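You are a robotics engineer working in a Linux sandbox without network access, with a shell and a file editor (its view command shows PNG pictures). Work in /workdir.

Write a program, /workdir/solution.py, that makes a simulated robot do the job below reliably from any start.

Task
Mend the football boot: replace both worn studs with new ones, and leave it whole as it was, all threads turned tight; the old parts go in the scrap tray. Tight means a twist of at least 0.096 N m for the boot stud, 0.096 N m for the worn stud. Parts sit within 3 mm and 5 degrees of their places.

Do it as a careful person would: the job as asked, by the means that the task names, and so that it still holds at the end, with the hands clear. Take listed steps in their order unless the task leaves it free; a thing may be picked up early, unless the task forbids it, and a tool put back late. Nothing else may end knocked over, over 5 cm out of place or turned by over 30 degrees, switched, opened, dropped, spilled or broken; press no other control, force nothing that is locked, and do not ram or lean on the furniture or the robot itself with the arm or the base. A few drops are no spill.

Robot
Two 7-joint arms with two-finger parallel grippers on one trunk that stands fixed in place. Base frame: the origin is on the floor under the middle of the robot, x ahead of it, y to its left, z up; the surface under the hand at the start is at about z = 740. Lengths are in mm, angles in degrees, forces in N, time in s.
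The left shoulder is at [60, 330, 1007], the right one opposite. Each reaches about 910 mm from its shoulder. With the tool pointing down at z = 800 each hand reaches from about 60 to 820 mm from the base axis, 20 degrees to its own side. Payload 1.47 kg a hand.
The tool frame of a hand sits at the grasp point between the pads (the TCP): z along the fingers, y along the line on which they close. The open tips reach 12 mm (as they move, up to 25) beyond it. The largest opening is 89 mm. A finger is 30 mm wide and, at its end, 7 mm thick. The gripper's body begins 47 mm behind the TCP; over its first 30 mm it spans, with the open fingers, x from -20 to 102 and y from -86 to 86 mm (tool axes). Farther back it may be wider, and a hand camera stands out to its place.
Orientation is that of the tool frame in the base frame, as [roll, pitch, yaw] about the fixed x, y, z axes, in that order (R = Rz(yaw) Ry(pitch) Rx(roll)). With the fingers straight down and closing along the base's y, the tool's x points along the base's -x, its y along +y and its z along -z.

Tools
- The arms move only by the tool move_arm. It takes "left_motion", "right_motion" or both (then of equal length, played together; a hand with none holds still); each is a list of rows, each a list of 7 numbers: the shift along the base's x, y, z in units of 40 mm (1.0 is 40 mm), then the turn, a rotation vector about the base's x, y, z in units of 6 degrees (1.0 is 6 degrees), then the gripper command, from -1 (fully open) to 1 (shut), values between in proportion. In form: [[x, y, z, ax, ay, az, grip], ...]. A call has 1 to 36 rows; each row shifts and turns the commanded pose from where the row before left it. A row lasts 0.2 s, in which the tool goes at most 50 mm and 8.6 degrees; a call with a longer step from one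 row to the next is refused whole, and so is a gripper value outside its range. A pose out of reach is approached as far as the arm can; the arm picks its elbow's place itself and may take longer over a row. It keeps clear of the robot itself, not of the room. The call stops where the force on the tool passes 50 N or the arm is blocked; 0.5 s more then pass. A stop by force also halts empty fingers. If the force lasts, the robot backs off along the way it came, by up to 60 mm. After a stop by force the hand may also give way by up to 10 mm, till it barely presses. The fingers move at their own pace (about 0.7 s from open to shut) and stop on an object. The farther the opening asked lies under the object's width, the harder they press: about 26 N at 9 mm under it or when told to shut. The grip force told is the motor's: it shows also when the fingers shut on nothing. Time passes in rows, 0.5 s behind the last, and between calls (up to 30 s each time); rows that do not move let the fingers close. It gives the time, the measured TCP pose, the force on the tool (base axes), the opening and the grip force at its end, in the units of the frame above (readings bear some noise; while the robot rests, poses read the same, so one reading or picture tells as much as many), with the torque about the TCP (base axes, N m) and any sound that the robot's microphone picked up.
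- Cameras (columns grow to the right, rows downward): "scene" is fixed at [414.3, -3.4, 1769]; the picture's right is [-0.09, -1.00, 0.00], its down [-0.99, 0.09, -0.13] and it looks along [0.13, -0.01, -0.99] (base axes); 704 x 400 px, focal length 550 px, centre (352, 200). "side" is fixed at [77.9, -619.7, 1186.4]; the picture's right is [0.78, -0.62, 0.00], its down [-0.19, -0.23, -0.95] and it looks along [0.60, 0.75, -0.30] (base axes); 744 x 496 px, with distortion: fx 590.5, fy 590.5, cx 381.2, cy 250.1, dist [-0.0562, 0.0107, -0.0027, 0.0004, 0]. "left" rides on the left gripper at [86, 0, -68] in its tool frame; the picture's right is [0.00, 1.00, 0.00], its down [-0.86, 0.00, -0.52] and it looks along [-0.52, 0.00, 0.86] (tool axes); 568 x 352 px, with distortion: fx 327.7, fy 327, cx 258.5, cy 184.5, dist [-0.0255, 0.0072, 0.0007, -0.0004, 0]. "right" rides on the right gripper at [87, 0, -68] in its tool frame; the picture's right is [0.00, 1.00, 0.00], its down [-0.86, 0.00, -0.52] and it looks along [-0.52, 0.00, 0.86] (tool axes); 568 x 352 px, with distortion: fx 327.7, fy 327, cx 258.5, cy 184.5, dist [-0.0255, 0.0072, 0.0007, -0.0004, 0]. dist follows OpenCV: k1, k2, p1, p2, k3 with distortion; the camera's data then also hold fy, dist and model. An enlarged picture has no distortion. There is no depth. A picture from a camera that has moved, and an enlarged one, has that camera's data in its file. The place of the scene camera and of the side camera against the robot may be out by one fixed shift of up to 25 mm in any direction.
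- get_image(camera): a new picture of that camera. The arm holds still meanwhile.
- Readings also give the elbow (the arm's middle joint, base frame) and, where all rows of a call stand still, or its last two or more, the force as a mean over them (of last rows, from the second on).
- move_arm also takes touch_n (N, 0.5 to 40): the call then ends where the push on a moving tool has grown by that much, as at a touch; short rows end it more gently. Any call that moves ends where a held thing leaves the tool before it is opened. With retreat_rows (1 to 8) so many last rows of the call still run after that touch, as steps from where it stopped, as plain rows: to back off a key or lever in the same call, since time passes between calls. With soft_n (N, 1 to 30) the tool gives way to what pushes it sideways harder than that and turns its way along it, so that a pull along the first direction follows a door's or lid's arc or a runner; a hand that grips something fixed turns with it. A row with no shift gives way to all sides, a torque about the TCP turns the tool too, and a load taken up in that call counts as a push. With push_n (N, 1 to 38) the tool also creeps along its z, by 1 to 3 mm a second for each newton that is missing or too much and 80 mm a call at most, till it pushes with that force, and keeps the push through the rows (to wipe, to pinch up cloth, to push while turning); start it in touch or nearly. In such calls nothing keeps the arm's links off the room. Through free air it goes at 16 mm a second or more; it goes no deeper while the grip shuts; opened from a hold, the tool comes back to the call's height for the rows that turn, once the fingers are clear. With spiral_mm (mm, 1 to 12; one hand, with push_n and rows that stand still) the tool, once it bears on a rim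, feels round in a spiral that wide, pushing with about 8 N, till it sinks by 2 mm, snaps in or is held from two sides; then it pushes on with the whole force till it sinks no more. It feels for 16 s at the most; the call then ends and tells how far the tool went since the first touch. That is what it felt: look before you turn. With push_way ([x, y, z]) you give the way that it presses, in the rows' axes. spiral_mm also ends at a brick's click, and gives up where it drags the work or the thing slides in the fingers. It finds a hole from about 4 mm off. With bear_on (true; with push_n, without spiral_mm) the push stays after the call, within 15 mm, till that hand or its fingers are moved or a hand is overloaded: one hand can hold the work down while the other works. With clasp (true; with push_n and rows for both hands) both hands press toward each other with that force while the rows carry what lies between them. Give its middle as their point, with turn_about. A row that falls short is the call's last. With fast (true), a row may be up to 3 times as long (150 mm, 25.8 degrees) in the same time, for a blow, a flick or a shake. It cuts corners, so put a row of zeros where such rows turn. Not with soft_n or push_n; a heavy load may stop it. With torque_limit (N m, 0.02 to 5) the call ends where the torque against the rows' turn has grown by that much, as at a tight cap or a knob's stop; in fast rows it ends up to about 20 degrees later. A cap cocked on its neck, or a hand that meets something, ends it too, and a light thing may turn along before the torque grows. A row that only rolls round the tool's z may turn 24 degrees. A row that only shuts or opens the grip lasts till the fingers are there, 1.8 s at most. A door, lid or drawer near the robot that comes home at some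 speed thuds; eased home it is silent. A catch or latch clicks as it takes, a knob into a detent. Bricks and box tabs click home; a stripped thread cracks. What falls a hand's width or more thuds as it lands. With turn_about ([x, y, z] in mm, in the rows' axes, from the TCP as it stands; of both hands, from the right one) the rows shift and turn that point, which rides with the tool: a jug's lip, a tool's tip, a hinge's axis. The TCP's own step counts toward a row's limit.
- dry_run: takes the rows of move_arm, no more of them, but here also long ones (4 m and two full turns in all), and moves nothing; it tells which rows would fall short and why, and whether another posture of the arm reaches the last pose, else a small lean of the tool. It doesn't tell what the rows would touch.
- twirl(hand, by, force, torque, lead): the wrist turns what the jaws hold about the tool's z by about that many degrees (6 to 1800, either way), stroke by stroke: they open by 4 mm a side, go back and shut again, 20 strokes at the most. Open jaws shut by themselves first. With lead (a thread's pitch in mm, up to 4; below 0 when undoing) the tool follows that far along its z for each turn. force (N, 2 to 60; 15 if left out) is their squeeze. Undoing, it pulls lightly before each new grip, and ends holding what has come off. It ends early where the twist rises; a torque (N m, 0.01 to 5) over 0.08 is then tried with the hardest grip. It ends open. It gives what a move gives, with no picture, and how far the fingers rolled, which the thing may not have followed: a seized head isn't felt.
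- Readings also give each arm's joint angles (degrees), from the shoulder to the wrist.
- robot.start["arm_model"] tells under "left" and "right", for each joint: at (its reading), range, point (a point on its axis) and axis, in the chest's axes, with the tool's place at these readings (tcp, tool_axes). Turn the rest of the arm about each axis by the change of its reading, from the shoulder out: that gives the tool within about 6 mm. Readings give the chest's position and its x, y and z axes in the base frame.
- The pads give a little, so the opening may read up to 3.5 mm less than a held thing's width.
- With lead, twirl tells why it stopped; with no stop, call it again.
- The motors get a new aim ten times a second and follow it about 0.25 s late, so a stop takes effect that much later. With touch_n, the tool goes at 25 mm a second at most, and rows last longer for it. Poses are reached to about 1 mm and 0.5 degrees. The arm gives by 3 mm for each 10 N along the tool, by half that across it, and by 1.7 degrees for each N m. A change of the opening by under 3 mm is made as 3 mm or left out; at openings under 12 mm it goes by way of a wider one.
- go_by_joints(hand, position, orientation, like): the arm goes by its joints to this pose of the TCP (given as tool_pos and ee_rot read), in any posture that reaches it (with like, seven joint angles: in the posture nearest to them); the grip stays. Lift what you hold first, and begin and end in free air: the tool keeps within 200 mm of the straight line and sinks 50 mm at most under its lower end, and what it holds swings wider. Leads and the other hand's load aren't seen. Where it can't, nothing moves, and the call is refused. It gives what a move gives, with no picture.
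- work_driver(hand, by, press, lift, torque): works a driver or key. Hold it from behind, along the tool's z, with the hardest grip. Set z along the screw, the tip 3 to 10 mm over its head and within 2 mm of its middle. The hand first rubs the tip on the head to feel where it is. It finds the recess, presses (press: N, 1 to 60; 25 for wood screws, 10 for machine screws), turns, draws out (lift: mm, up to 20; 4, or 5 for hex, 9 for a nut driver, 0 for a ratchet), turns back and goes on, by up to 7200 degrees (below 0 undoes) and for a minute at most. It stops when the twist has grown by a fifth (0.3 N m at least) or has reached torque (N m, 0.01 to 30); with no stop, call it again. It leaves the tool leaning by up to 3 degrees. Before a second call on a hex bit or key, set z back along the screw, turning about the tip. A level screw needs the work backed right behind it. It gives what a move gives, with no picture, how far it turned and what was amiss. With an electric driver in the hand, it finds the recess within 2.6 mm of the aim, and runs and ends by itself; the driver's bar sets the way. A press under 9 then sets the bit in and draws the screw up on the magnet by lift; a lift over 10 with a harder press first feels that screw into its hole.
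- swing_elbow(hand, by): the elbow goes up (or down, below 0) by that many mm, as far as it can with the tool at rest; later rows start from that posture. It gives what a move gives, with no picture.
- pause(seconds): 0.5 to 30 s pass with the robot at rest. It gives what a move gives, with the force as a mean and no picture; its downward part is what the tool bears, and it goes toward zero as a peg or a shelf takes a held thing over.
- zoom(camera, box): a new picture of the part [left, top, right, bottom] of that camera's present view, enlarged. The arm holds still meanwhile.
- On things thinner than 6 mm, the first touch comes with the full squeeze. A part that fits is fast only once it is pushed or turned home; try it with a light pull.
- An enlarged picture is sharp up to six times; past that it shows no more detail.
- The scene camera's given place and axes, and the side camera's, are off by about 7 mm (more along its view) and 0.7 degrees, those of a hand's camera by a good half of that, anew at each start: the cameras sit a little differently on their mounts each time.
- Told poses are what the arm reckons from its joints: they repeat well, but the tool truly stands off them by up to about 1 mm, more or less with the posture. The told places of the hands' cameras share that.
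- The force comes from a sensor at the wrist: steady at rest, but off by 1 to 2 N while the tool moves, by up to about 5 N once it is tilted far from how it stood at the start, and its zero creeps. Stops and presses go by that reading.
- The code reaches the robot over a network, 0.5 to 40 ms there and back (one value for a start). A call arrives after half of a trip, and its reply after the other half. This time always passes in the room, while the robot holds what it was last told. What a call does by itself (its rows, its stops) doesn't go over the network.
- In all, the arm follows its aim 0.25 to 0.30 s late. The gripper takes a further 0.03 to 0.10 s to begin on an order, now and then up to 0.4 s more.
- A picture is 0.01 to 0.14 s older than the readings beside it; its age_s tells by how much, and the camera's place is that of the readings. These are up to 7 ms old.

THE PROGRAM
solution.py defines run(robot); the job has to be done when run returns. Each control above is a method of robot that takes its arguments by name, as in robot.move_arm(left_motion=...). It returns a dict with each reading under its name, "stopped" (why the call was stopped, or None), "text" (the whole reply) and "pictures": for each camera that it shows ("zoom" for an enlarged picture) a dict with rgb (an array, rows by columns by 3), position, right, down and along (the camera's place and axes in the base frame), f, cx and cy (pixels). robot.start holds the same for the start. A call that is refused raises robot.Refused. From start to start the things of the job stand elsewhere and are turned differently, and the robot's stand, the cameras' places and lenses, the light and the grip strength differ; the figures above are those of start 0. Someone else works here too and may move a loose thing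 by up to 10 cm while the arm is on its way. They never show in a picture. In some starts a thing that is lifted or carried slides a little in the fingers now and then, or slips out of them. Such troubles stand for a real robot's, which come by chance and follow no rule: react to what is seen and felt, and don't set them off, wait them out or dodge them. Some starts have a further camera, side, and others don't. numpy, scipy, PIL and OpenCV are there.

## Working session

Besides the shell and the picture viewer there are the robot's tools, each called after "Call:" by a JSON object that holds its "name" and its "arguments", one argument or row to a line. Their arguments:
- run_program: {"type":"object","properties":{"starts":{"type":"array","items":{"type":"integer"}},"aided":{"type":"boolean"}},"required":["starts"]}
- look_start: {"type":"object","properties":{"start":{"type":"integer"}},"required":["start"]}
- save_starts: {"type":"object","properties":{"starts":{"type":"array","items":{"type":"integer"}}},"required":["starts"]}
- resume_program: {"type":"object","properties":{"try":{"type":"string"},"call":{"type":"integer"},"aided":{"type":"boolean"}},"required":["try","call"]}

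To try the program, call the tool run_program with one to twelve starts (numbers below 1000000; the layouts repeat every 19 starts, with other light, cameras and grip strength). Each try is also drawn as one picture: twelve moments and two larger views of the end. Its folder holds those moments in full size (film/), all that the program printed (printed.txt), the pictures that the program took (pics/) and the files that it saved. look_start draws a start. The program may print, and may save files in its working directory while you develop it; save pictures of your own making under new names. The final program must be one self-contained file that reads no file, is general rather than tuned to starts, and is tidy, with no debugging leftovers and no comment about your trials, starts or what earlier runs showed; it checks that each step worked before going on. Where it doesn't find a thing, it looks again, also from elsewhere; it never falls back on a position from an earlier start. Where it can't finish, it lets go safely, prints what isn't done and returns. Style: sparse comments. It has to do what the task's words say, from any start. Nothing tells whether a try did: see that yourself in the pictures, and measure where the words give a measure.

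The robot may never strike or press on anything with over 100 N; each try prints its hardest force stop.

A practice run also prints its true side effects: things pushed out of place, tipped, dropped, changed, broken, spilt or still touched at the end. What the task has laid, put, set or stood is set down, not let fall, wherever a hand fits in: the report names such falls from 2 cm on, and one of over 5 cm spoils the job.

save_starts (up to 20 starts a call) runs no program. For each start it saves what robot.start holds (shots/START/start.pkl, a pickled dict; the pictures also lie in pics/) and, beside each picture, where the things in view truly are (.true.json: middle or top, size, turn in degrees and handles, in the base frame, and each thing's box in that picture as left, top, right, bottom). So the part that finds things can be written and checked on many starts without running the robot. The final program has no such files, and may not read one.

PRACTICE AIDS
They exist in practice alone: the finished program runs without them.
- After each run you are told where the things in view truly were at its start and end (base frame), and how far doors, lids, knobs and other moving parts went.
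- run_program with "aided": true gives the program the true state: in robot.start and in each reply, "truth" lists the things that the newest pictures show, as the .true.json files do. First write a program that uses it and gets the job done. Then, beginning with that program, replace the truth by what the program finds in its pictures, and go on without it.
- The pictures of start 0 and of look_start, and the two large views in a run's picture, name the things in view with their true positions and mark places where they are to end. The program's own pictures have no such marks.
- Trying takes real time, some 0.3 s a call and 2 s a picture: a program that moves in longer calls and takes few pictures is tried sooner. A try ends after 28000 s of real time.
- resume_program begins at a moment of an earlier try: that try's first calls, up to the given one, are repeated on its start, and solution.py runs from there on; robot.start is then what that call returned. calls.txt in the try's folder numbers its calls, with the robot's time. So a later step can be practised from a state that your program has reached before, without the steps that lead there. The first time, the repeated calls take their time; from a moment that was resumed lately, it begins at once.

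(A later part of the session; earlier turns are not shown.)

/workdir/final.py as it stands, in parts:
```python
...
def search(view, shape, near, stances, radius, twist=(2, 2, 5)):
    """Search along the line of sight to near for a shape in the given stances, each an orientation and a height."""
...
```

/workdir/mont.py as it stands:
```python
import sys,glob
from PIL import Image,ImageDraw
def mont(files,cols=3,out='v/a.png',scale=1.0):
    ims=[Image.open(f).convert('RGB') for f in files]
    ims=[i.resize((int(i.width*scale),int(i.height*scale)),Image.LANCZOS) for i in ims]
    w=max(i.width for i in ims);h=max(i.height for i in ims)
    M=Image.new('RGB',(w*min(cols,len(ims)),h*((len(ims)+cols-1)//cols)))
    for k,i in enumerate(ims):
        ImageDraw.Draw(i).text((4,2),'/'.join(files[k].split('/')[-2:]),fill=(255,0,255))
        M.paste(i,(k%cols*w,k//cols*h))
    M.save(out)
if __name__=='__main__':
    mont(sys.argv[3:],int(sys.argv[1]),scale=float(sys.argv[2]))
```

Call:
{"name": "run_program", "arguments": {
  "starts": [19,20,21,23,24,27,28,30,31,32,34,37]
}}

```text
start 19: the program ran to its end; ended at 1171 s after 564 calls; force stops 0; side effects: none; picture: runs/018_start19/film.png
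truly, at the start (base frame, mm): boot stud middle [647.0, -283.0, 749.0], turned -146.0 degrees; boot stud middle [629.0, 98.0, 899.0], turned -90.0 degrees; boot stud middle [577.0, -27.0, 899.0], turned -90.0 degrees; boot stud middle [638.0, -168.0, 748.0], turned -4.0 degrees; boot stud middle [584.0, -83.0, 899.0], turned -90.0 degrees; boot stud middle [640.0, -83.0, 899.0], turned -90.0 degrees; worn stud middle [586.0, 98.0, 896.0], turned -90.0 degrees; worn stud middle [639.0, -27.0, 896.0], turned -90.0 degrees; scrap tray top [635.0, 245.0, 744.0], turned -120.0 degrees; football boot middle [608.0, 1.0, 816.0], turned -90.0 degrees; stud block middle [619.0, -227.0, 749.0], turned -94.0 degrees
truly, at the end (base frame, mm): boot stud middle [450.0, -65.0, 749.0], turned -24.0 degrees; boot stud middle [629.0, 98.0, 899.0], turned -90.0 degrees; boot stud middle [577.0, -27.0, 899.0], turned -90.0 degrees; boot stud middle [638.0, -168.0, 748.0], turned -4.0 degrees; boot stud middle [584.0, -83.0, 899.0], turned -90.0 degrees; boot stud middle [640.0, -83.0, 899.0], turned -90.0 degrees; worn stud middle [618.0, 258.0, 753.0], turned -162.0 degrees; worn stud middle [660.0, 231.0, 753.0], turned -151.0 degrees; scrap tray top [636.0, 245.0, 744.0], turned -120.0 degrees; stud block middle [619.0, -227.0, 749.0], turned -94.0 degrees; scrap tray middle [636.0, 245.0, 752.0], turned -120.0 degrees; football boot middle [608.0, 1.0, 816.0], turned -90.0 degrees
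Setback: the empty socket is not where it was
Setback: the empty socket is not where it was
Setback: the empty socket is not where it was
Setback: the empty socket is not where it was
Setback: a stud slipped from the right hand
Setback: the empty socket is not where it was
Setback: the empty socket is not where it was
Setback: the empty socket is not where it was
Not done: 0 worn studs to scrap, 2 new studs to fit.

start 20: the program ran to its end; ended at 2244 s after 1182 calls; force stops 0; side effects: none; picture: runs/018_start20/film.png
truly, at the start (base frame, mm): boot stud middle [712.0, -246.0, 749.0], turned -73.0 degrees; boot stud middle [679.0, 48.0, 899.0], turned -90.0 degrees; boot stud middle [627.0, -77.0, 899.0], turned -90.0 degrees; boot stud middle [581.0, -288.0, 748.0], turned -119.0 degrees; boot stud middle [634.0, -133.0, 899.0], turned -90.0 degrees; boot stud middle [690.0, -133.0, 899.0], turned -90.0 degrees; worn stud middle [636.0, 48.0, 896.0], turned -90.0 degrees; worn stud middle [689.0, -77.0, 896.0], turned -90.0 degrees; scrap tray top [649.0, 202.0, 744.0], turned -91.0 degrees; football boot middle [658.0, -49.0, 816.0], turned -90.0 degrees
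truly, at the end (base frame, mm): boot stud middle [452.0, -67.0, 750.0], turned 180.0 degrees; boot stud middle [679.0, 48.0, 899.0], turned -90.0 degrees; boot stud middle [627.0, -77.0, 899.0], turned -90.0 degrees; boot stud middle [689.0, -77.0, 899.0], turned -89.0 degrees; boot stud middle [634.0, -133.0, 899.0], turned -90.0 degrees; boot stud middle [690.0, -133.0, 899.0], turned -90.0 degrees; worn stud middle [627.0, 201.0, 753.0], turned -120.0 degrees; worn stud middle [672.0, 203.0, 753.0], turned -51.0 degrees; scrap tray top [649.0, 202.0, 744.0], turned -91.0 degrees; stud block middle [661.0, -295.0, 749.0], turned -102.0 degrees; scrap tray middle [649.0, 202.0, 752.0], turned -91.0 degrees; football boot middle [658.0, -49.0, 816.0], turned -90.0 degrees
Setback: a stud slipped from the right hand
Setback: the empty socket is not where it was
Setback: a stud slipped from the right hand
Setback: the empty socket is not where it was
Setback: a stud slipped from the left hand
Setback: the empty socket is not where it was
Setback: the stud is no longer where it was
Setback: the stud is no longer where it was
Setback: the stud is no longer where it was
Setback: the stud is no longer where it was
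Setback: the stud is no longer where it was
Setback: the stud is no longer where it was
Setback: the stud is no longer where it was
Setback: the stud is no longer where it was
Setback: the stud is no longer where it was
Not done: 0 worn studs to scrap, 1 new studs to fit.

start 21: the program ran to its end; ended at 1068 s after 336 calls; force stops 0; side effects: none; picture: runs/018_start21/film.png
truly, at the start (base frame, mm): boot stud middle [572.0, -234.0, 764.0], turned 96.0 degrees; boot stud middle [629.0, 98.0, 899.0], turned -90.0 degrees; boot stud middle [577.0, -27.0, 899.0], turned -90.0 degrees; boot stud middle [688.0, -192.0, 749.0], turned 51.0 degrees; boot stud middle [584.0, -83.0, 899.0], turned -90.0 degrees; boot stud middle [640.0, -83.0, 899.0], turned -90.0 degrees; worn stud middle [586.0, 98.0, 896.0], turned -90.0 degrees; worn stud middle [639.0, -27.0, 896.0], turned -90.0 degrees; scrap tray top [634.0, 242.0, 744.0], turned -98.0 degrees; football boot middle [608.0, 1.0, 816.0], turned -90.0 degrees; scrap tray middle [634.0, 242.0, 752.0], turned -98.0 degrees
truly, at the end (base frame, mm): boot stud middle [639.0, -27.0, 899.0], turned 180.0 degrees; boot stud middle [629.0, 98.0, 899.0], turned -90.0 degrees; boot stud middle [577.0, -27.0, 899.0], turned -90.0 degrees; boot stud middle [586.0, 98.0, 899.0], turned 140.0 degrees; boot stud middle [584.0, -83.0, 899.0], turned -90.0 degrees; boot stud middle [640.0, -83.0, 899.0], turned -90.0 degrees; worn stud middle [608.0, 247.0, 753.0], turned 58.0 degrees; worn stud middle [654.0, 239.0, 753.0], turned -151.0 degrees; scrap tray top [636.0, 242.0, 744.0], turned -98.0 degrees; stud block middle [602.0, -231.0, 749.0], turned -84.0 degrees; scrap tray middle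 [636.0, 242.0, 752.0], turned -98.0 degrees; football boot middle [608.0, 1.0, 816.0], turned -90.0 degrees
Setback: the empty socket is not where it was
Setback: a stud slipped from the right hand
Both studs are replaced and tight; the worn ones lie in the tray.

start 23: the program ran to its end; ended at 1193 s after 480 calls; force stops 0; side effects: none; picture: runs/018_start23/film.png
truly, at the start (base frame, mm): boot stud middle [587.0, -300.0, 751.0], turned 58.0 degrees; boot stud middle [629.0, 98.0, 899.0], turned -90.0 degrees; boot stud middle [577.0, -27.0, 899.0], turned -90.0 degrees; boot stud middle [629.0, -196.0, 749.0], turned -174.0 degrees; boot stud middle [584.0, -83.0, 899.0], turned -90.0 degrees; boot stud middle [640.0, -83.0, 899.0], turned -90.0 degrees; worn stud middle [586.0, 98.0, 896.0], turned -90.0 degrees; worn stud middle [639.0, -27.0, 896.0], turned -90.0 degrees; scrap tray top [668.0, 209.0, 744.0], turned -92.0 degrees; football boot middle [608.0, 1.0, 816.0], turned -90.0 degrees
truly, at the end (base frame, mm): boot stud middle [587.0, -300.0, 751.0], turned 58.0 degrees; boot stud middle [629.0, 98.0, 899.0], turned -90.0 degrees; boot stud middle [577.0, -27.0, 899.0], turned -90.0 degrees; boot stud middle [639.0, -27.0, 899.0], turned -149.0 degrees; boot stud middle [584.0, -83.0, 899.0], turned -90.0 degrees; boot stud middle [640.0, -83.0, 899.0], turned -90.0 degrees; worn stud middle [643.0, 207.0, 753.0], turned 59.0 degrees; worn stud middle [694.0, 212.0, 753.0], turned -110.0 degrees; scrap tray top [669.0, 209.0, 744.0], turned -92.0 degrees; stud block middle [600.0, -256.0, 749.0], turned -78.0 degrees; scrap tray middle [669.0, 209.0, 752.0], turned -92.0 degrees; football boot middle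 [608.0, 1.0, 816.0], turned -90.0 degrees
Setback: a stud slipped from the right hand
Setback: neither hand can grasp a new stud
Setback: neither hand can grasp a new stud
Setback: neither hand can grasp a new stud
Setback: neither hand can grasp a new stud
Setback: neither hand can grasp a new stud
Setback: neither hand can grasp a new stud
Setback: neither hand can grasp a new stud
Setback: neither hand can grasp a new stud
Setback: neither hand can grasp a new stud
Setback: neither hand can grasp a new stud
Not done: 0 worn studs to scrap, 1 new studs to fit.

start 24: the program ran to its end; ended at 1378 s after 538 calls; force stops 0; side effects: none; picture: runs/018_start24/film.png
truly, at the start (base frame, mm): boot stud middle [597.0, -199.0, 749.0], turned -155.0 degrees; boot stud middle [680.0, 48.0, 899.0], turned -90.0 degrees; boot stud middle [627.0, -77.0, 899.0], turned -90.0 degrees; boot stud middle [742.0, -298.0, 749.0], turned -57.0 degrees; boot stud middle [634.0, -133.0, 899.0], turned -90.0 degrees; boot stud middle [690.0, -133.0, 899.0], turned -90.0 degrees; worn stud middle [637.0, 48.0, 896.0], turned -90.0 degrees; worn stud middle [689.0, -77.0, 896.0], turned -90.0 degrees; scrap tray top [689.0, 226.0, 744.0], turned -68.0 degrees; football boot middle [658.0, -49.0, 816.0], turned -90.0 degrees
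truly, at the end (base frame, mm): boot stud middle [636.0, 48.0, 899.0], turned -120.0 degrees; boot stud middle [679.0, 48.0, 899.0], turned -90.0 degrees; boot stud middle [627.0, -77.0, 899.0], turned -90.0 degrees; boot stud middle [689.0, -77.0, 899.0], turned -119.0 degrees; boot stud middle [634.0, -133.0, 899.0], turned -90.0 degrees; boot stud middle [690.0, -133.0, 899.0], turned -90.0 degrees; worn stud middle [672.0, 213.0, 753.0], turned -100.0 degrees; worn stud middle [712.0, 231.0, 753.0], turned -50.0 degrees; scrap tray top [691.0, 226.0, 744.0], turned -68.0 degrees; stud block middle [658.0, -280.0, 749.0], turned -89.0 degrees; scrap tray middle [691.0, 226.0, 752.0], turned -68.0 degrees; football boot middle [658.0, -49.0, 816.0], turned -90.0 degrees
Setback: the empty socket is not where it was
Setback: the empty socket is not where it was
Both studs are replaced and tight; the worn ones lie in the tray.

start 27: the program ran to its end; ended at 1395 s after 478 calls; force stops 0; side effects: none; picture: runs/018_start27/film.png
truly, at the start (base frame, mm): boot stud middle [600.0, -144.0, 751.0], turned 2.0 degrees; boot stud middle [630.0, 148.0, 899.0], turned -90.0 degrees; boot stud middle [577.0, 23.0, 899.0], turned -90.0 degrees; boot stud middle [519.0, -166.0, 749.0], turned -114.0 degrees; boot stud middle [584.0, -33.0, 899.0], turned -90.0 degrees; boot stud middle [640.0, -33.0, 899.0], turned -90.0 degrees; worn stud middle [587.0, 148.0, 896.0], turned -90.0 degrees; worn stud middle [639.0, 23.0, 896.0], turned -90.0 degrees; scrap tray top [584.0, 292.0, 744.0], turned -84.0 degrees; football boot middle [608.0, 51.0, 816.0], turned -90.0 degrees
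truly, at the end (base frame, mm): boot stud middle [639.0, 23.0, 899.0], turned 119.0 degrees; boot stud middle [629.0, 148.0, 899.0], turned -90.0 degrees; boot stud middle [577.0, 23.0, 899.0], turned -90.0 degrees; boot stud middle [586.0, 148.0, 899.0], turned -50.0 degrees; boot stud middle [584.0, -33.0, 899.0], turned -90.0 degrees; boot stud middle [640.0, -33.0, 899.0], turned -90.0 degrees; worn stud middle [566.0, 286.0, 753.0], turned 139.0 degrees; worn stud middle [608.0, 291.0, 753.0], turned -100.0 degrees; scrap tray top [585.0, 292.0, 744.0], turned -84.0 degrees; scrap tray middle [585.0, 292.0, 752.0], turned -84.0 degrees; stud block middle [609.0, -184.0, 749.0], turned -89.0 degrees; football boot middle [608.0, 51.0, 816.0], turned -90.0 degrees
Setback: the empty socket is not where it was
Setback: the stud is no longer where it was
Setback: the empty socket is not where it was
Setback: the empty socket is not where it was
Setback: the empty socket is not where it was
Setback: a stud slipped from the right hand
Both studs are replaced and tight; the worn ones lie in the tray.

start 28: the program ran to its end; ended at 1877 s after 973 calls; force stops 0; side effects: none; picture: runs/018_start28/film.png
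truly, at the start (base frame, mm): boot stud middle [612.0, -284.0, 749.0], turned 2.0 degrees; boot stud middle [629.0, 98.0, 899.0], turned -90.0 degrees; boot stud middle [577.0, -27.0, 899.0], turned -90.0 degrees; boot stud middle [492.0, -190.0, 748.0], turned 125.0 degrees; boot stud middle [584.0, -83.0, 899.0], turned -90.0 degrees; boot stud middle [640.0, -83.0, 899.0], turned -90.0 degrees; worn stud middle [586.0, 98.0, 896.0], turned -90.0 degrees; worn stud middle [639.0, -27.0, 896.0], turned -90.0 degrees; scrap tray top [605.0, 245.0, 744.0], turned -108.0 degrees; football boot middle [608.0, 1.0, 816.0], turned -90.0 degrees
truly, at the end (base frame, mm): boot stud middle [451.0, 64.0, 749.0], turned -157.0 degrees; boot stud middle [629.0, 98.0, 899.0], turned -90.0 degrees; boot stud middle [577.0, -27.0, 899.0], turned -90.0 degrees; boot stud middle [639.0, -27.0, 899.0], turned -105.0 degrees; boot stud middle [584.0, -83.0, 899.0], turned -90.0 degrees; boot stud middle [640.0, -83.0, 899.0], turned -90.0 degrees; worn stud middle [588.0, 254.0, 753.0], turned -143.0 degrees; worn stud middle [631.0, 242.0, 753.0], turned -150.0 degrees; scrap tray top [606.0, 245.0, 744.0], turned -108.0 degrees; scrap tray middle [606.0, 245.0, 752.0], turned -108.0 degrees; stud block middle [609.0, -228.0, 749.0], turned -88.0 degrees; football boot middle [608.0, 1.0, 816.0], turned -90.0 degrees
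Setback: the empty socket is not where it was
Setback: the empty socket is not where it was
Setback: the empty socket is not where it was
Setback: the empty socket is not where it was
Setback: the empty socket is not where it was
Setback: the empty socket is not where it was
Setback: the empty socket is not where it was
Setback: the empty socket is not where it was
Setback: the empty socket is not where it was
Setback: the empty socket is not where it was
Setback: the empty socket is not where it was
Setback: the empty socket is not where it was
Not done: 0 worn studs to scrap, 1 new studs to fit.

start 30: the program ran to its end; ended at 1080 s after 322 calls; force stops 0; side effects: none; picture: runs/018_start30/film.png
truly, at the start (base frame, mm): boot stud middle [726.0, -226.0, 749.0], turned 41.0 degrees; boot stud middle [679.0, 48.0, 899.0], turned -90.0 degrees; boot stud middle [627.0, -77.0, 899.0], turned -90.0 degrees; boot stud middle [685.0, -277.0, 764.0], turned 80.0 degrees; boot stud middle [634.0, -133.0, 899.0], turned -90.0 degrees; boot stud middle [690.0, -133.0, 899.0], turned -90.0 degrees; worn stud middle [636.0, 48.0, 896.0], turned -90.0 degrees; worn stud middle [689.0, -77.0, 896.0], turned -90.0 degrees; scrap tray top [688.0, 190.0, 744.0], turned -84.0 degrees; stud block middle [656.0, -272.0, 749.0], turned -100.0 degrees; football boot middle [658.0, -49.0, 816.0], turned -90.0 degrees
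truly, at the end (base frame, mm): boot stud middle [636.0, 48.0, 899.0], turned -30.0 degrees; boot stud middle [679.0, 48.0, 899.0], turned -90.0 degrees; boot stud middle [627.0, -77.0, 899.0], turned -90.0 degrees; boot stud middle [689.0, -77.0, 899.0], turned 149.0 degrees; boot stud middle [634.0, -133.0, 899.0], turned -90.0 degrees; boot stud middle [690.0, -133.0, 899.0], turned -90.0 degrees; worn stud middle [670.0, 187.0, 753.0], turned -120.0 degrees; worn stud middle [713.0, 194.0, 753.0], turned -51.0 degrees; scrap tray top [690.0, 190.0, 744.0], turned -84.0 degrees; stud block middle [656.0, -272.0, 749.0], turned -100.0 degrees; scrap tray middle [690.0, 190.0, 752.0], turned -84.0 degrees; football boot middle [658.0, -49.0, 816.0], turned -90.0 degrees
Setback: a stud slipped from the right hand
Both studs are replaced and tight; the worn ones lie in the tray.

start 31: the program ran to its end; ended at 1408 s after 573 calls; force stops 0; side effects: none; picture: runs/018_start31/film.png
truly, at the start (base frame, mm): boot stud middle [576.0, -290.0, 764.0], turned 89.0 degrees; boot stud middle [629.0, 48.0, 899.0], turned -90.0 degrees; boot stud middle [577.0, -77.0, 899.0], turned -90.0 degrees; boot stud middle [525.0, -307.0, 748.0], turned -87.0 degrees; boot stud middle [584.0, -133.0, 899.0], turned -90.0 degrees; boot stud middle [640.0, -133.0, 899.0], turned -90.0 degrees; worn stud middle [586.0, 48.0, 896.0], turned -90.0 degrees; worn stud middle [639.0, -77.0, 896.0], turned -90.0 degrees; scrap tray top [657.0, 222.0, 744.0], turned -80.0 degrees; football boot middle [608.0, -49.0, 816.0], turned -90.0 degrees; stud block middle [606.0, -291.0, 749.0], turned -91.0 degrees
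truly, at the end (base frame, mm): boot stud middle [639.0, -77.0, 899.0], turned -179.0 degrees; boot stud middle [629.0, 48.0, 899.0], turned -90.0 degrees; boot stud middle [577.0, -77.0, 899.0], turned -90.0 degrees; boot stud middle [586.0, 48.0, 899.0], turned 0.0 degrees; boot stud middle [584.0, -133.0, 899.0], turned -90.0 degrees; boot stud middle [640.0, -133.0, 899.0], turned -90.0 degrees; worn stud middle [640.0, 217.0, 753.0], turned -101.0 degrees; worn stud middle [681.0, 226.0, 753.0], turned -110.0 degrees; scrap tray top [658.0, 221.0, 744.0], turned -80.0 degrees; stud block middle [606.0, -291.0, 749.0], turned -91.0 degrees; scrap tray middle [658.0, 221.0, 752.0], turned -80.0 degrees; football boot middle [608.0, -49.0, 816.0], turned -90.0 degrees
Setback: a stud slipped from the left hand
Setback: a stud slipped from the right hand
Setback: a stud slipped from the left hand
Setback: the empty socket is not where it was
Setback: the empty socket is not where it was
Setback: the empty socket is not where it was
Both studs are replaced and tight; the worn ones lie in the tray.

start 32: the program ran to its end; ended at 1228 s after 415 calls; force stops 0; side effects: none; picture: runs/018_start32/film.png
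truly, at the start (base frame, mm): boot stud middle [537.0, -332.0, 749.0], turned -18.0 degrees; boot stud middle [629.0, 48.0, 899.0], turned -90.0 degrees; boot stud middle [577.0, -77.0, 899.0], turned -90.0 degrees; boot stud middle [603.0, -340.0, 749.0], turned -19.0 degrees; boot stud middle [584.0, -133.0, 899.0], turned -90.0 degrees; boot stud middle [640.0, -133.0, 899.0], turned -90.0 degrees; worn stud middle [586.0, 48.0, 896.0], turned -90.0 degrees; worn stud middle [639.0, -77.0, 896.0], turned -90.0 degrees; scrap tray top [597.0, 230.0, 744.0], turned -74.0 degrees; football boot middle [608.0, -49.0, 816.0], turned -90.0 degrees
truly, at the end (base frame, mm): boot stud middle [639.0, -76.0, 899.0], turned -179.0 degrees; boot stud middle [629.0, 49.0, 899.0], turned -90.0 degrees; boot stud middle [577.0, -77.0, 899.0], turned -90.0 degrees; boot stud middle [586.0, 48.0, 899.0], turned -149.0 degrees; boot stud middle [584.0, -133.0, 899.0], turned -90.0 degrees; boot stud middle [640.0, -132.0, 899.0], turned -90.0 degrees; worn stud middle [577.0, 221.0, 753.0], turned -100.0 degrees; worn stud middle [619.0, 235.0, 753.0], turned -119.0 degrees; scrap tray top [599.0, 230.0, 744.0], turned -74.0 degrees; stud block middle [608.0, -280.0, 749.0], turned -90.0 degrees; scrap tray middle [599.0, 230.0, 752.0], turned -74.0 degrees; football boot middle [608.0, -49.0, 816.0], turned -90.0 degrees
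Setback: the empty socket is not where it was
Setback: the empty socket is not where it was
Both studs are replaced and tight; the worn ones lie in the tray.

start 34: the program ran to its end; ended at 1012 s after 299 calls; force stops 0; side effects: none; picture: runs/018_start34/film.png
truly, at the start (base frame, mm): boot stud middle [539.0, -234.0, 748.0], turned 33.0 degrees; boot stud middle [630.0, 148.0, 899.0], turned -90.0 degrees; boot stud middle [577.0, 23.0, 899.0], turned -90.0 degrees; boot stud middle [676.0, -232.0, 748.0], turned -146.0 degrees; boot stud middle [584.0, -33.0, 899.0], turned -90.0 degrees; boot stud middle [640.0, -33.0, 899.0], turned -90.0 degrees; worn stud middle [587.0, 148.0, 896.0], turned -90.0 degrees; worn stud middle [639.0, 23.0, 896.0], turned -90.0 degrees; scrap tray top [594.0, 291.0, 744.0], turned -70.0 degrees; football boot middle [608.0, 51.0, 816.0], turned -90.0 degrees
truly, at the end (base frame, mm): boot stud middle [586.0, 148.0, 899.0], turned -166.0 degrees; boot stud middle [629.0, 148.0, 899.0], turned -90.0 degrees; boot stud middle [577.0, 23.0, 899.0], turned -90.0 degrees; boot stud middle [639.0, 23.0, 899.0], turned 15.0 degrees; boot stud middle [584.0, -33.0, 899.0], turned -90.0 degrees; boot stud middle [640.0, -33.0, 899.0], turned -90.0 degrees; worn stud middle [575.0, 278.0, 753.0], turned -100.0 degrees; worn stud middle [615.0, 293.0, 753.0], turned -100.0 degrees; scrap tray top [594.0, 290.0, 744.0], turned -70.0 degrees; scrap tray middle [594.0, 290.0, 752.0], turned -70.0 degrees; stud block middle [608.0, -180.0, 749.0], turned -90.0 degrees; football boot middle [608.0, 51.0, 816.0], turned -90.0 degrees
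Both studs are replaced and tight; the worn ones lie in the tray.

start 37: the program ran to its end; ended at 1253 s after 602 calls; force stops 0; side effects: none; picture: runs/018_start37/film.png
truly, at the start (base frame, mm): boot stud middle [580.0, -375.0, 749.0], turned -174.0 degrees; boot stud middle [680.0, -2.0, 899.0], turned -90.0 degrees; boot stud middle [627.0, -127.0, 899.0], turned -90.0 degrees; boot stud middle [637.0, -282.0, 749.0], turned -10.0 degrees; boot stud middle [634.0, -183.0, 899.0], turned -90.0 degrees; boot stud middle [690.0, -183.0, 899.0], turned -90.0 degrees; worn stud middle [637.0, -2.0, 896.0], turned -90.0 degrees; worn stud middle [689.0, -127.0, 896.0], turned -90.0 degrees; scrap tray top [660.0, 195.0, 744.0], turned -111.0 degrees
truly, at the end (base frame, mm): boot stud middle [450.0, -66.0, 749.0], turned -152.0 degrees; boot stud middle [679.0, -2.0, 899.0], turned -90.0 degrees; boot stud middle [627.0, -127.0, 899.0], turned -90.0 degrees; boot stud middle [637.0, -282.0, 749.0], turned -10.0 degrees; boot stud middle [634.0, -183.0, 899.0], turned -90.0 degrees; boot stud middle [690.0, -183.0, 899.0], turned -90.0 degrees; worn stud middle [644.0, 202.0, 753.0], turned 60.0 degrees; worn stud middle [684.0, 193.0, 753.0], turned -91.0 degrees; scrap tray top [662.0, 195.0, 744.0], turned -111.0 degrees; stud block middle [667.0, -337.0, 749.0], turned -99.0 degrees; football boot middle [658.0, -99.0, 816.0], turned -90.0 degrees; scrap tray middle [662.0, 195.0, 752.0], turned -111.0 degrees
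Setback: the empty socket is not where it was
Setback: the empty socket is not where it was
Setback: the empty socket is not where it was
Setback: the empty socket is not where it was
Setback: the empty socket is not where it was
Setback: the empty socket is not where it was
Setback: the empty socket is not where it was
Not done: 0 worn studs to scrap, 2 new studs to fit.
```

```bash
cd /workdir; for s in 19 20 21 24 27 28 31 32 37; do grep -B3 "SETBACK in insert the empty" runs/018_start$s/log.txt | grep search | head -3 | sed "s/^/$s /" | cut -c1-140; done
```

```text
19 [155 t517]   search o030_socket (587.3 111.3 892.7|tilt 0.0 hd -36 x 0) m 0.16 near [590.9, 103.7, 892.4] 
19 [205 t600]   search o041_socket (586.3 98.0 891.5|tilt 0.0 hd 144 x -0) m 0.31 near [590.9, 103.7, 892.4] 
19 [256 t685]   search o052_socket (585.6 97.1 892.2|tilt 0.0 hd 10 x 0) m 0.27 near [590.9, 103.7, 892.4] 
20 [220 t644]   search o048_socket (636.7 47.3 892.6|tilt 0.0 hd 119 x 0) m 0.59 near [636.5, 47.0, 892.4] 
20 [222 t646]   search o049_socket (636.7 46.9 892.2|tilt 0.0 hd 139 x 0) m 0.41 near [636.7, 47.3, 892.6] 
20 [303 t793]   search o069_socket (638.3 47.6 892.0|tilt 0.0 hd -72 x 0) m 0.42 near [638.2, 48.4, 892.4] 
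21 [225 t775]   search o048_socket (586.3 98.6 893.4|tilt 0.0 hd -160 x -0) m 0.66 near [585.5, 92.0, 892.4] 
21 [227 t777]   search o049_socket (567.2 101.1 891.9|tilt 0.0 hd 97 x -0) m 0.19 near [586.3, 98.6, 893.4] 
24 [408 t1048]   search o098_socket (636.6 48.2 892.4|tilt 0.0 hd 125 x 0) m 0.64 near [636.5, 46.0, 892.4] 
24 [410 t1050]   search o099_socket (637.3 47.0 891.8|tilt 0.0 hd -63 x 0) m 0.39 near [636.6, 48.2, 892.4] 
24 [453 t1118]   search o107_socket (637.2 48.0 892.1|tilt 0.0 hd -87 x -0) m 0.35 near [636.5, 46.0, 892.4] 
27 [146 t551]   search o030_socket (570.6 143.0 890.8|tilt 0.0 hd 47 x 0) m 0.25 near [586.5, 146.0, 892.4] 
27 [221 t716]   search o050_socket (571.0 141.4 891.5|tilt 0.0 hd 155 x -0) m 0.26 near [586.5, 146.0, 892.4] 
27 [347 t1069]   search o080_socket (570.3 139.4 892.8|tilt 0.0 hd -141 x 0) m 0.29 near [586.5, 146.0, 892.4] 
28 [151 t524]   search o030_socket (588.3 97.3 892.4|tilt 0.0 hd 169 x 0) m 0.44 near [586.5, 100.0, 892.4] 
28 [202 t609]   search o041_socket (585.0 97.3 891.9|tilt 0.0 hd -166 x -0) m 0.41 near [586.5, 99.0, 892.4] 
28 [251 t690]   search o052_socket (589.4 97.7 892.5|tilt 0.0 hd -178 x 0) m 0.34 near [586.5, 99.0, 892.4] 
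31 [396 t1007]   search o086_socket (587.6 47.6 892.6|tilt 0.0 hd 149 x -0) m 0.56 near [585.5, 47.0, 892.4] 
31 [398 t1009]   search o087_socket (587.3 48.1 892.8|tilt 0.0 hd 97 x 0) m 0.32 near [587.6, 47.6, 892.6] 
31 [442 t1078]   search o095_socket (586.9 47.9 891.7|tilt 0.0 hd -65 x -0) m 0.34 near [585.5, 48.0, 892.4] 
32 [151 t538]   search o030_socket (588.6 48.7 891.8|tilt 0.0 hd 124 x 0) m 0.29 near [585.5, 49.0, 892.4] 
32 [202 t627]   search o041_socket (585.8 48.3 892.6|tilt 0.0 hd 121 x 0) m 0.60 near [585.5, 48.0, 892.4] 
32 [204 t628]   search o042_socket (586.4 47.0 891.5|tilt 0.0 hd -147 x -0) m 0.43 near [585.8, 48.3, 892.6] 
37 [187 t586]   search o039_socket (637.3 -2.3 892.6|tilt 0.0 hd 144 x -0) m 0.41 near [635.5, 1.0, 892.4] 
37 [239 t667]   search o050_socket (615.0 -3.9 891.2|tilt 0.0 hd -150 x 0) m 0.27 near [636.5, 1.0, 892.4] 
37 [285 t742]   search o061_socket (637.8 -2.7 891.7|tilt 0.0 hd 173 x 0) m 0.34 near [635.5, 1.0, 892.4] 
```

```bash
cd /workdir && python mont.py 3 0.75 runs/018_start19/o0{30,41}_socket.jpg runs/018_start21/o049_socket.jpg runs/018_start24/o107_socket.jpg runs/018_start27/o030_socket.jpg runs/018_start28/o052_socket.jpg runs/018_start31/o087_socket.jpg runs/018_start32/o030_socket.jpg runs/018_start37/o050_socket.jpg
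```

```text
(no output)
```

View /workdir/v/a.png

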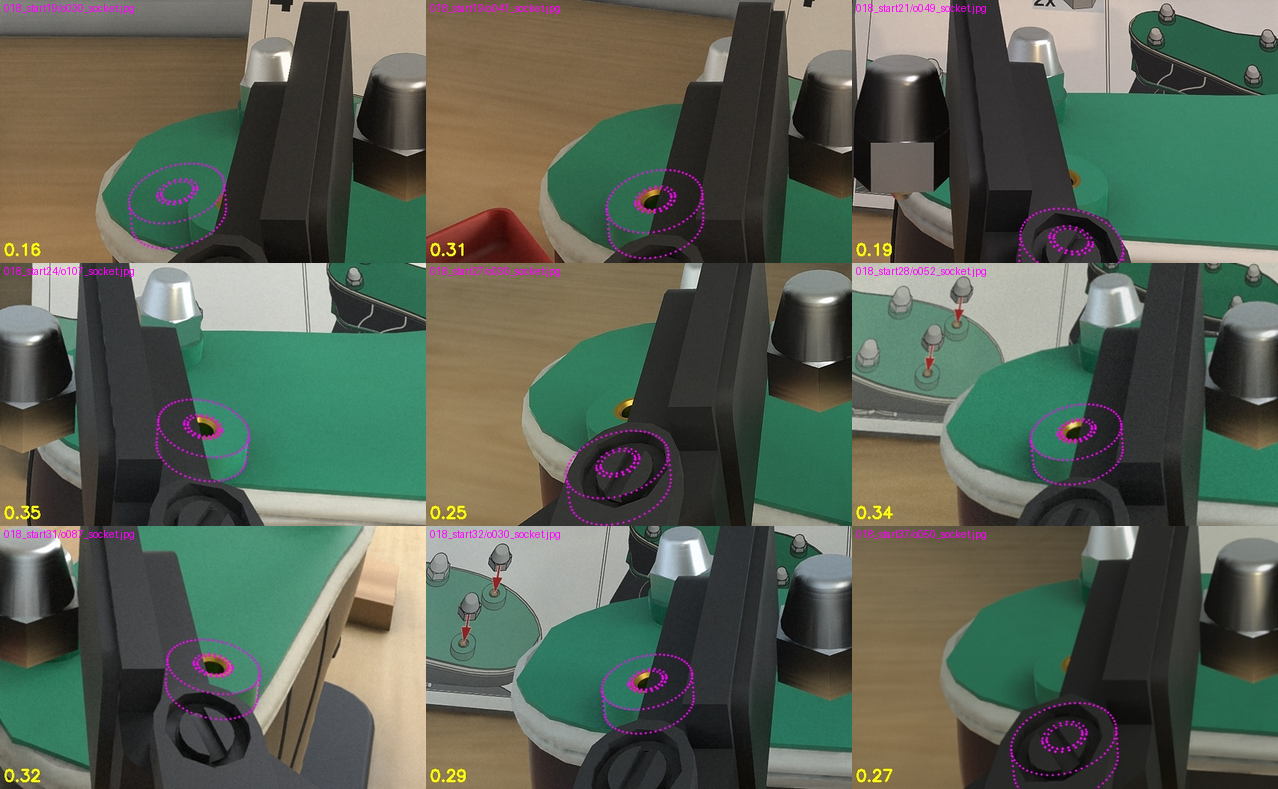

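```bash
cd /workdir && for s in 19 20 21 23 27 30 31; do python - $s <<'E'
import sys,re
L=open(f'/workdir/runs/018_start{sys.argv[1]}/log.txt').read().split('\n')
last=-9
for i,l in enumerate(L):
    if 'slipped' in l and i>last+6:
        last=i; print('---',sys.argv[1])
        j=max(k for k in range(i) if ' plan ' in L[k] or '> unscrew' in L[k]); print(L[j][:170])
        for l in L[j:i]:
            if 'grip o' in l: print(re.sub(r' +',' ',l)[:130])
        print('gaps',' '.join(re.search(r' g (\S+)',l).group(1) for l in L[j:i] if re.search(r' g (\S+) F',l)))
        M=[l for l in L[j:i] if re.search(r' g (\S+) F',l)]
        for l in M[-3:-1]: print(re.sub(r' q \[.*?\]| e \[.*?\]','',re.sub(r' +',' ',l))[:250])
E
done
```

```text
--- 19
[294 t755]   plan right (450.3 -75.0 767.3|tilt 180.0 hd 0 x -90) gap 32 cost 6.2 fits True grip (-14.8 0.0 16.9|tilt 74.1 hd -0 x 178) 2.9s
[301 t764] grip o062_grip (-14.5 0.0 16.9|tilt 74.1 hd -0 x 179) -> (-14.1 -0.1 16.9|tilt 73.4 hd 0 x 180) m 0.78 
gaps 32.0 32.0 32.0 19.4 19.4 19.4 19.4 19.4 19.4 19.4 19.4 19.4 19.4 0.0 29.9
[309 t781] move_ r [478.2, 23.1, 995.8] g 19.4 F [0.6, 0.3, 0.1] 
[310 t784] go_by r [455.8, -66.7, 839.8] g 0.0 F [0.9, 0.1, -0.4] [4, 0, -4, -2, 1, 2, -9] stopped (right hand): the held thing left the tool; the commanded pose is now the measured one heard: thud
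--- 20
[169 t564]   plan right (574.7 -286.1 766.1|tilt 180.0 hd 0 x 152) gap 32 cost 2.1 fits True grip (-13.0 -0.0 18.0|tilt 89.2 hd -0 x -164) 1.0s
[176 t572] grip o038_grip (-13.1 -0.0 17.9|tilt 89.1 hd 0 x -172) -> (-13.2 -0.0 18.0|tilt 89.2 hd 0 x -152) m 0.80 
gaps 30.0 30.0 30.0 19.6 19.6 19.6 19.6 19.6 0.0 30.0
[178 t576] go_by r [569.0, -135.4, 959.8] g 19.6 F [-0.5, -0.3, -0.5] [0, 0, 0, 0, 0, 0, 0] 
[179 t578] go_by r [516.9, -17.1, 990.5] g 0.0 F [-1.2, 0.0, -0.2] [-2, 0, -1, 1, 0, -1, -15] stopped (right hand): the held thing left the tool; the commanded pose is now the measured one heard: thud
--- 20
[256 t711]   plan right (446.8 72.2 766.6|tilt 180.0 hd 0 x 83) gap 32 cost 2.2 fits True grip (-13.9 0.0 17.0|tilt 76.1 hd -0 x -180) 2.4s
[263 t720] grip o059_grip (-13.4 0.0 17.0|tilt 76.3 hd -0 x 180) -> (-14.3 0.1 18.0|tilt 75.8 hd -0 x 179) m 0.78 
gaps 30.0 30.0 30.0 19.6 19.6 19.6 19.6 0.0 30.0
[264 t721] move_ r [446.7, 71.9, 829.5] g 19.6 F [-0.4, 0.0, -0.9] 
[265 t723] go_by r [462.9, 81.4, 858.5] g 0.0 F [0.2, 0.0, -0.5] [1, -2, 1, 27, -1, -25, -64] stopped (right hand): the held thing left the tool; the commanded pose is now the measured one 
--- 20
[291 t774]   plan left (455.0 83.1 767.1|tilt 180.0 hd 0 x 45) gap 32 cost 2.0 fits True grip (-13.9 0.0 17.0|tilt 76.2 hd 0 x 174) 3.8s
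[298 t784] grip o068_grip (-13.7 -0.0 17.0|tilt 76.3 hd 0 x 174) -> (-13.3 0.2 16.3|tilt 73.7 hd -0 x 174) m 0.77 
gaps 32.9 32.9 32.9 19.6 19.6 19.6 19.6 19.2 18.8 16.8 16.8 16.8 16.8 0.0 30.0
[306 t800] move_ l [506.4, 88.6, 996.6] g 16.8 F [-0.1, 0.2, -0.6] 
[307 t802] go_by l [487.6, 75.8, 908.9] g 0.0 F [-0.4, -0.3, -1.5] [-5, -2, 2, -12, 0, 15, -45] stopped (left hand): the held thing left the tool; the commanded pose is now the measured one heard: thud
--- 21
[212 t754]   plan right (693.0 -197.0 768.2|tilt 174.0 hd -39 x -39) gap 32 cost 3.3 fits True grip (-14.7 0.0 16.6|tilt 69.0 hd 0 x 177) 1.4s
[219 t762] grip o047_grip (-14.3 -0.0 16.6|tilt 68.9 hd 0 x 177) -> (-15.1 0.1 17.2|tilt 69.8 hd -0 x 179) m 0.75 
gaps 32.0 32.0 32.0 19.5 19.5 19.5 19.5 19.5 17.3 16.6 16.6 16.6 16.6 16.6 16.6 0.0 30.1
[230 t784] move_ r [455.9, 133.9, 996.4] g 16.6 F [0.7, 0.1, -0.3] 
[231 t786] go_by r [450.9, -67.2, 829.7] g 0.0 F [0.1, 0.5, 0.0] [0, 0, 0, 0, 0, 0, 0] stopped (right hand): the held thing left the tool; the commanded pose is now the measured one 
--- 23
[153 t539]   plan right (628.9 -196.0 767.5|tilt 174.0 hd 95 x -85) gap 32 cost 10.9 fits False grip (7.7 0.0 16.8|tilt 67.4 hd 180 x 1) 1.1s
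[160 t547] grip o029_grip (8.4 0.0 17.2|tilt 67.6 hd -180 x 1) -> (7.9 0.0 17.7|tilt 66.7 hd 179 x 0) m 0.88 
gaps 32.8 32.8 32.8 19.5 19.5 19.5 19.5 0.0 30.0
[161 t550] move_ r [629.4, -218.0, 994.9] g 19.5 F [0.0, 0.5, -1.2] 
[162 t553] go_by r [462.5, -48.9, 996.2] g 0.0 F [-0.4, 0.4, -0.7] [-5, 1, 4, -1, 0, 0, 6] stopped (right hand): the held thing left the tool; the commanded pose is now the measured one heard: thud
--- 27
[382 t1126]   plan right (452.7 -73.4 766.7|tilt 180.0 hd 0 x -80) gap 32 cost 6.0 fits True grip (-13.9 0.0 17.1|tilt 77.1 hd 0 x -180) 1.1s
[389 t1135] grip o087_grip (-14.2 0.0 16.6|tilt 77.2 hd -0 x -179) -> (-13.9 0.1 16.2|tilt 75.2 hd -1 x -179) m 0.76 
gaps 33.2 33.2 33.2 19.6 19.6 19.6 19.6 19.6 19.6 19.6 19.6 19.6 0.0 29.9
[396 t1147] move_ r [541.7, 87.7, 995.5] g 19.6 F [0.6, -0.6, 0.1] 
[397 t1151] move_ r [475.4, 70.8, 995.3] g 0.0 F [-0.3, -0.2, 0.2] stopped in row 18 (right hand): the held thing left the tool; the commanded pose is now the measured one heard: thud
--- 30
[241 t820]   plan right (724.6 -221.6 768.3|tilt 171.0 hd 105 x -75) gap 32 cost 11.6 fits False grip (12.6 0.0 16.3|tilt 65.1 hd 180 x 0) 2.1s
[248 t828] grip o056_grip (13.1 0.0 15.6|tilt 65.0 hd -180 x -0) -> (13.6 -0.1 14.9|tilt 63.2 hd 179 x -2) m 0.81 
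gaps 32.4 32.4 32.4 19.5 19.5 19.5 18.7 17.2 0.0 30.0
[250 t835] go_by r [450.2, -34.8, 996.2] g 17.2 F [0.1, -0.2, -1.0] [-3, 0, 3, 0, 0, 0, 0] 
[251 t837] move_ r [450.6, -49.0, 908.7] g 0.0 F [0.1, -0.4, -0.9] stopped in row 6 (right hand): the held thing left the tool; the commanded pose is now the measured one heard: thud
--- 31
[252 t797]   plan left (449.1 -72.2 766.4|tilt 180.0 hd 0 x -98) gap 32 cost 1.9 fits True grip (-13.0 -0.0 18.0|tilt 90.3 hd -0 x -41) 1.4s
[259 t806] grip o054_grip (-12.9 0.0 17.7|tilt 90.1 hd -0 x -65) -> (-13.0 0.0 17.6|tilt 88.6 hd 0 x -142) m 0.77 
gaps 32.5 32.5 32.5 19.6 19.6 19.6 19.6 18.8 18.8 17.7 0.0 30.0
[263 t815] move_ l [526.9, 2.4, 937.6] g 17.7 F [1.1, 2.4, -0.2] 
[265 t816] move_ l [527.2, 19.7, 937.7] g 0.0 F [1.1, 2.5, 0.0] stopped in row 1 (left hand): the held thing left the tool; the commanded pose is now the measured one heard: thud
--- 31
[308 t875]   plan right (281.5 -62.8 766.2|tilt 180.0 hd 0 x -33) gap 32 cost 2.2 fits True grip (-13.0 0.0 18.0|tilt 90.5 hd 0 x 10) 1.7s
[315 t885] grip o073_grip (-13.1 0.0 17.9|tilt 90.3 hd -0 x 35) -> (-12.9 -0.0 17.9|tilt 88.6 hd 0 x 164) m 0.80 
gaps 32.9 32.9 32.9 19.2 19.2 19.2 19.2 0.0 30.0
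[316 t887] move_ r [282.7, -62.4, 829.6] g 19.2 F [-0.7, 0.4, -1.3] 
[317 t889] go_by r [453.4, 0.3, 996.4] g 0.0 F [-0.8, 0.7, -0.7] [-1, 0, 1, 0, 0, 0, 0] stopped (right hand): the held thing left the tool; the commanded pose is now the measured one heard: thud
--- 31
[345 t925]   plan left (500.6 24.8 766.3|tilt 180.0 hd 0 x -173) gap 32 cost 1.9 fits True grip (-13.0 0.0 18.0|tilt 90.0 hd 0 x -83) 1.7s
[352 t934] grip o079_grip (-13.2 -0.0 17.5|tilt 90.0 hd 0 x 89) -> (-12.9 -0.0 17.5|tilt 89.2 hd 0 x 172) m 0.77 
gaps 30.0 30.0 30.0 19.6 19.6 19.6 19.6 18.8 0.0 30.0
[354 t940] go_by l [452.9, 1.0, 996.4] g 18.8 F [0.0, 0.4, 0.0] [2, 0, -2, 0, 0, 0, 0] 
[355 t944] move_ l [528.3, 1.8, 995.9] g 0.0 F [1.0, 2.3, -0.1] stopped in row 16 (left hand): the held thing left the tool; the commanded pose is now the measured one heard: thud
```

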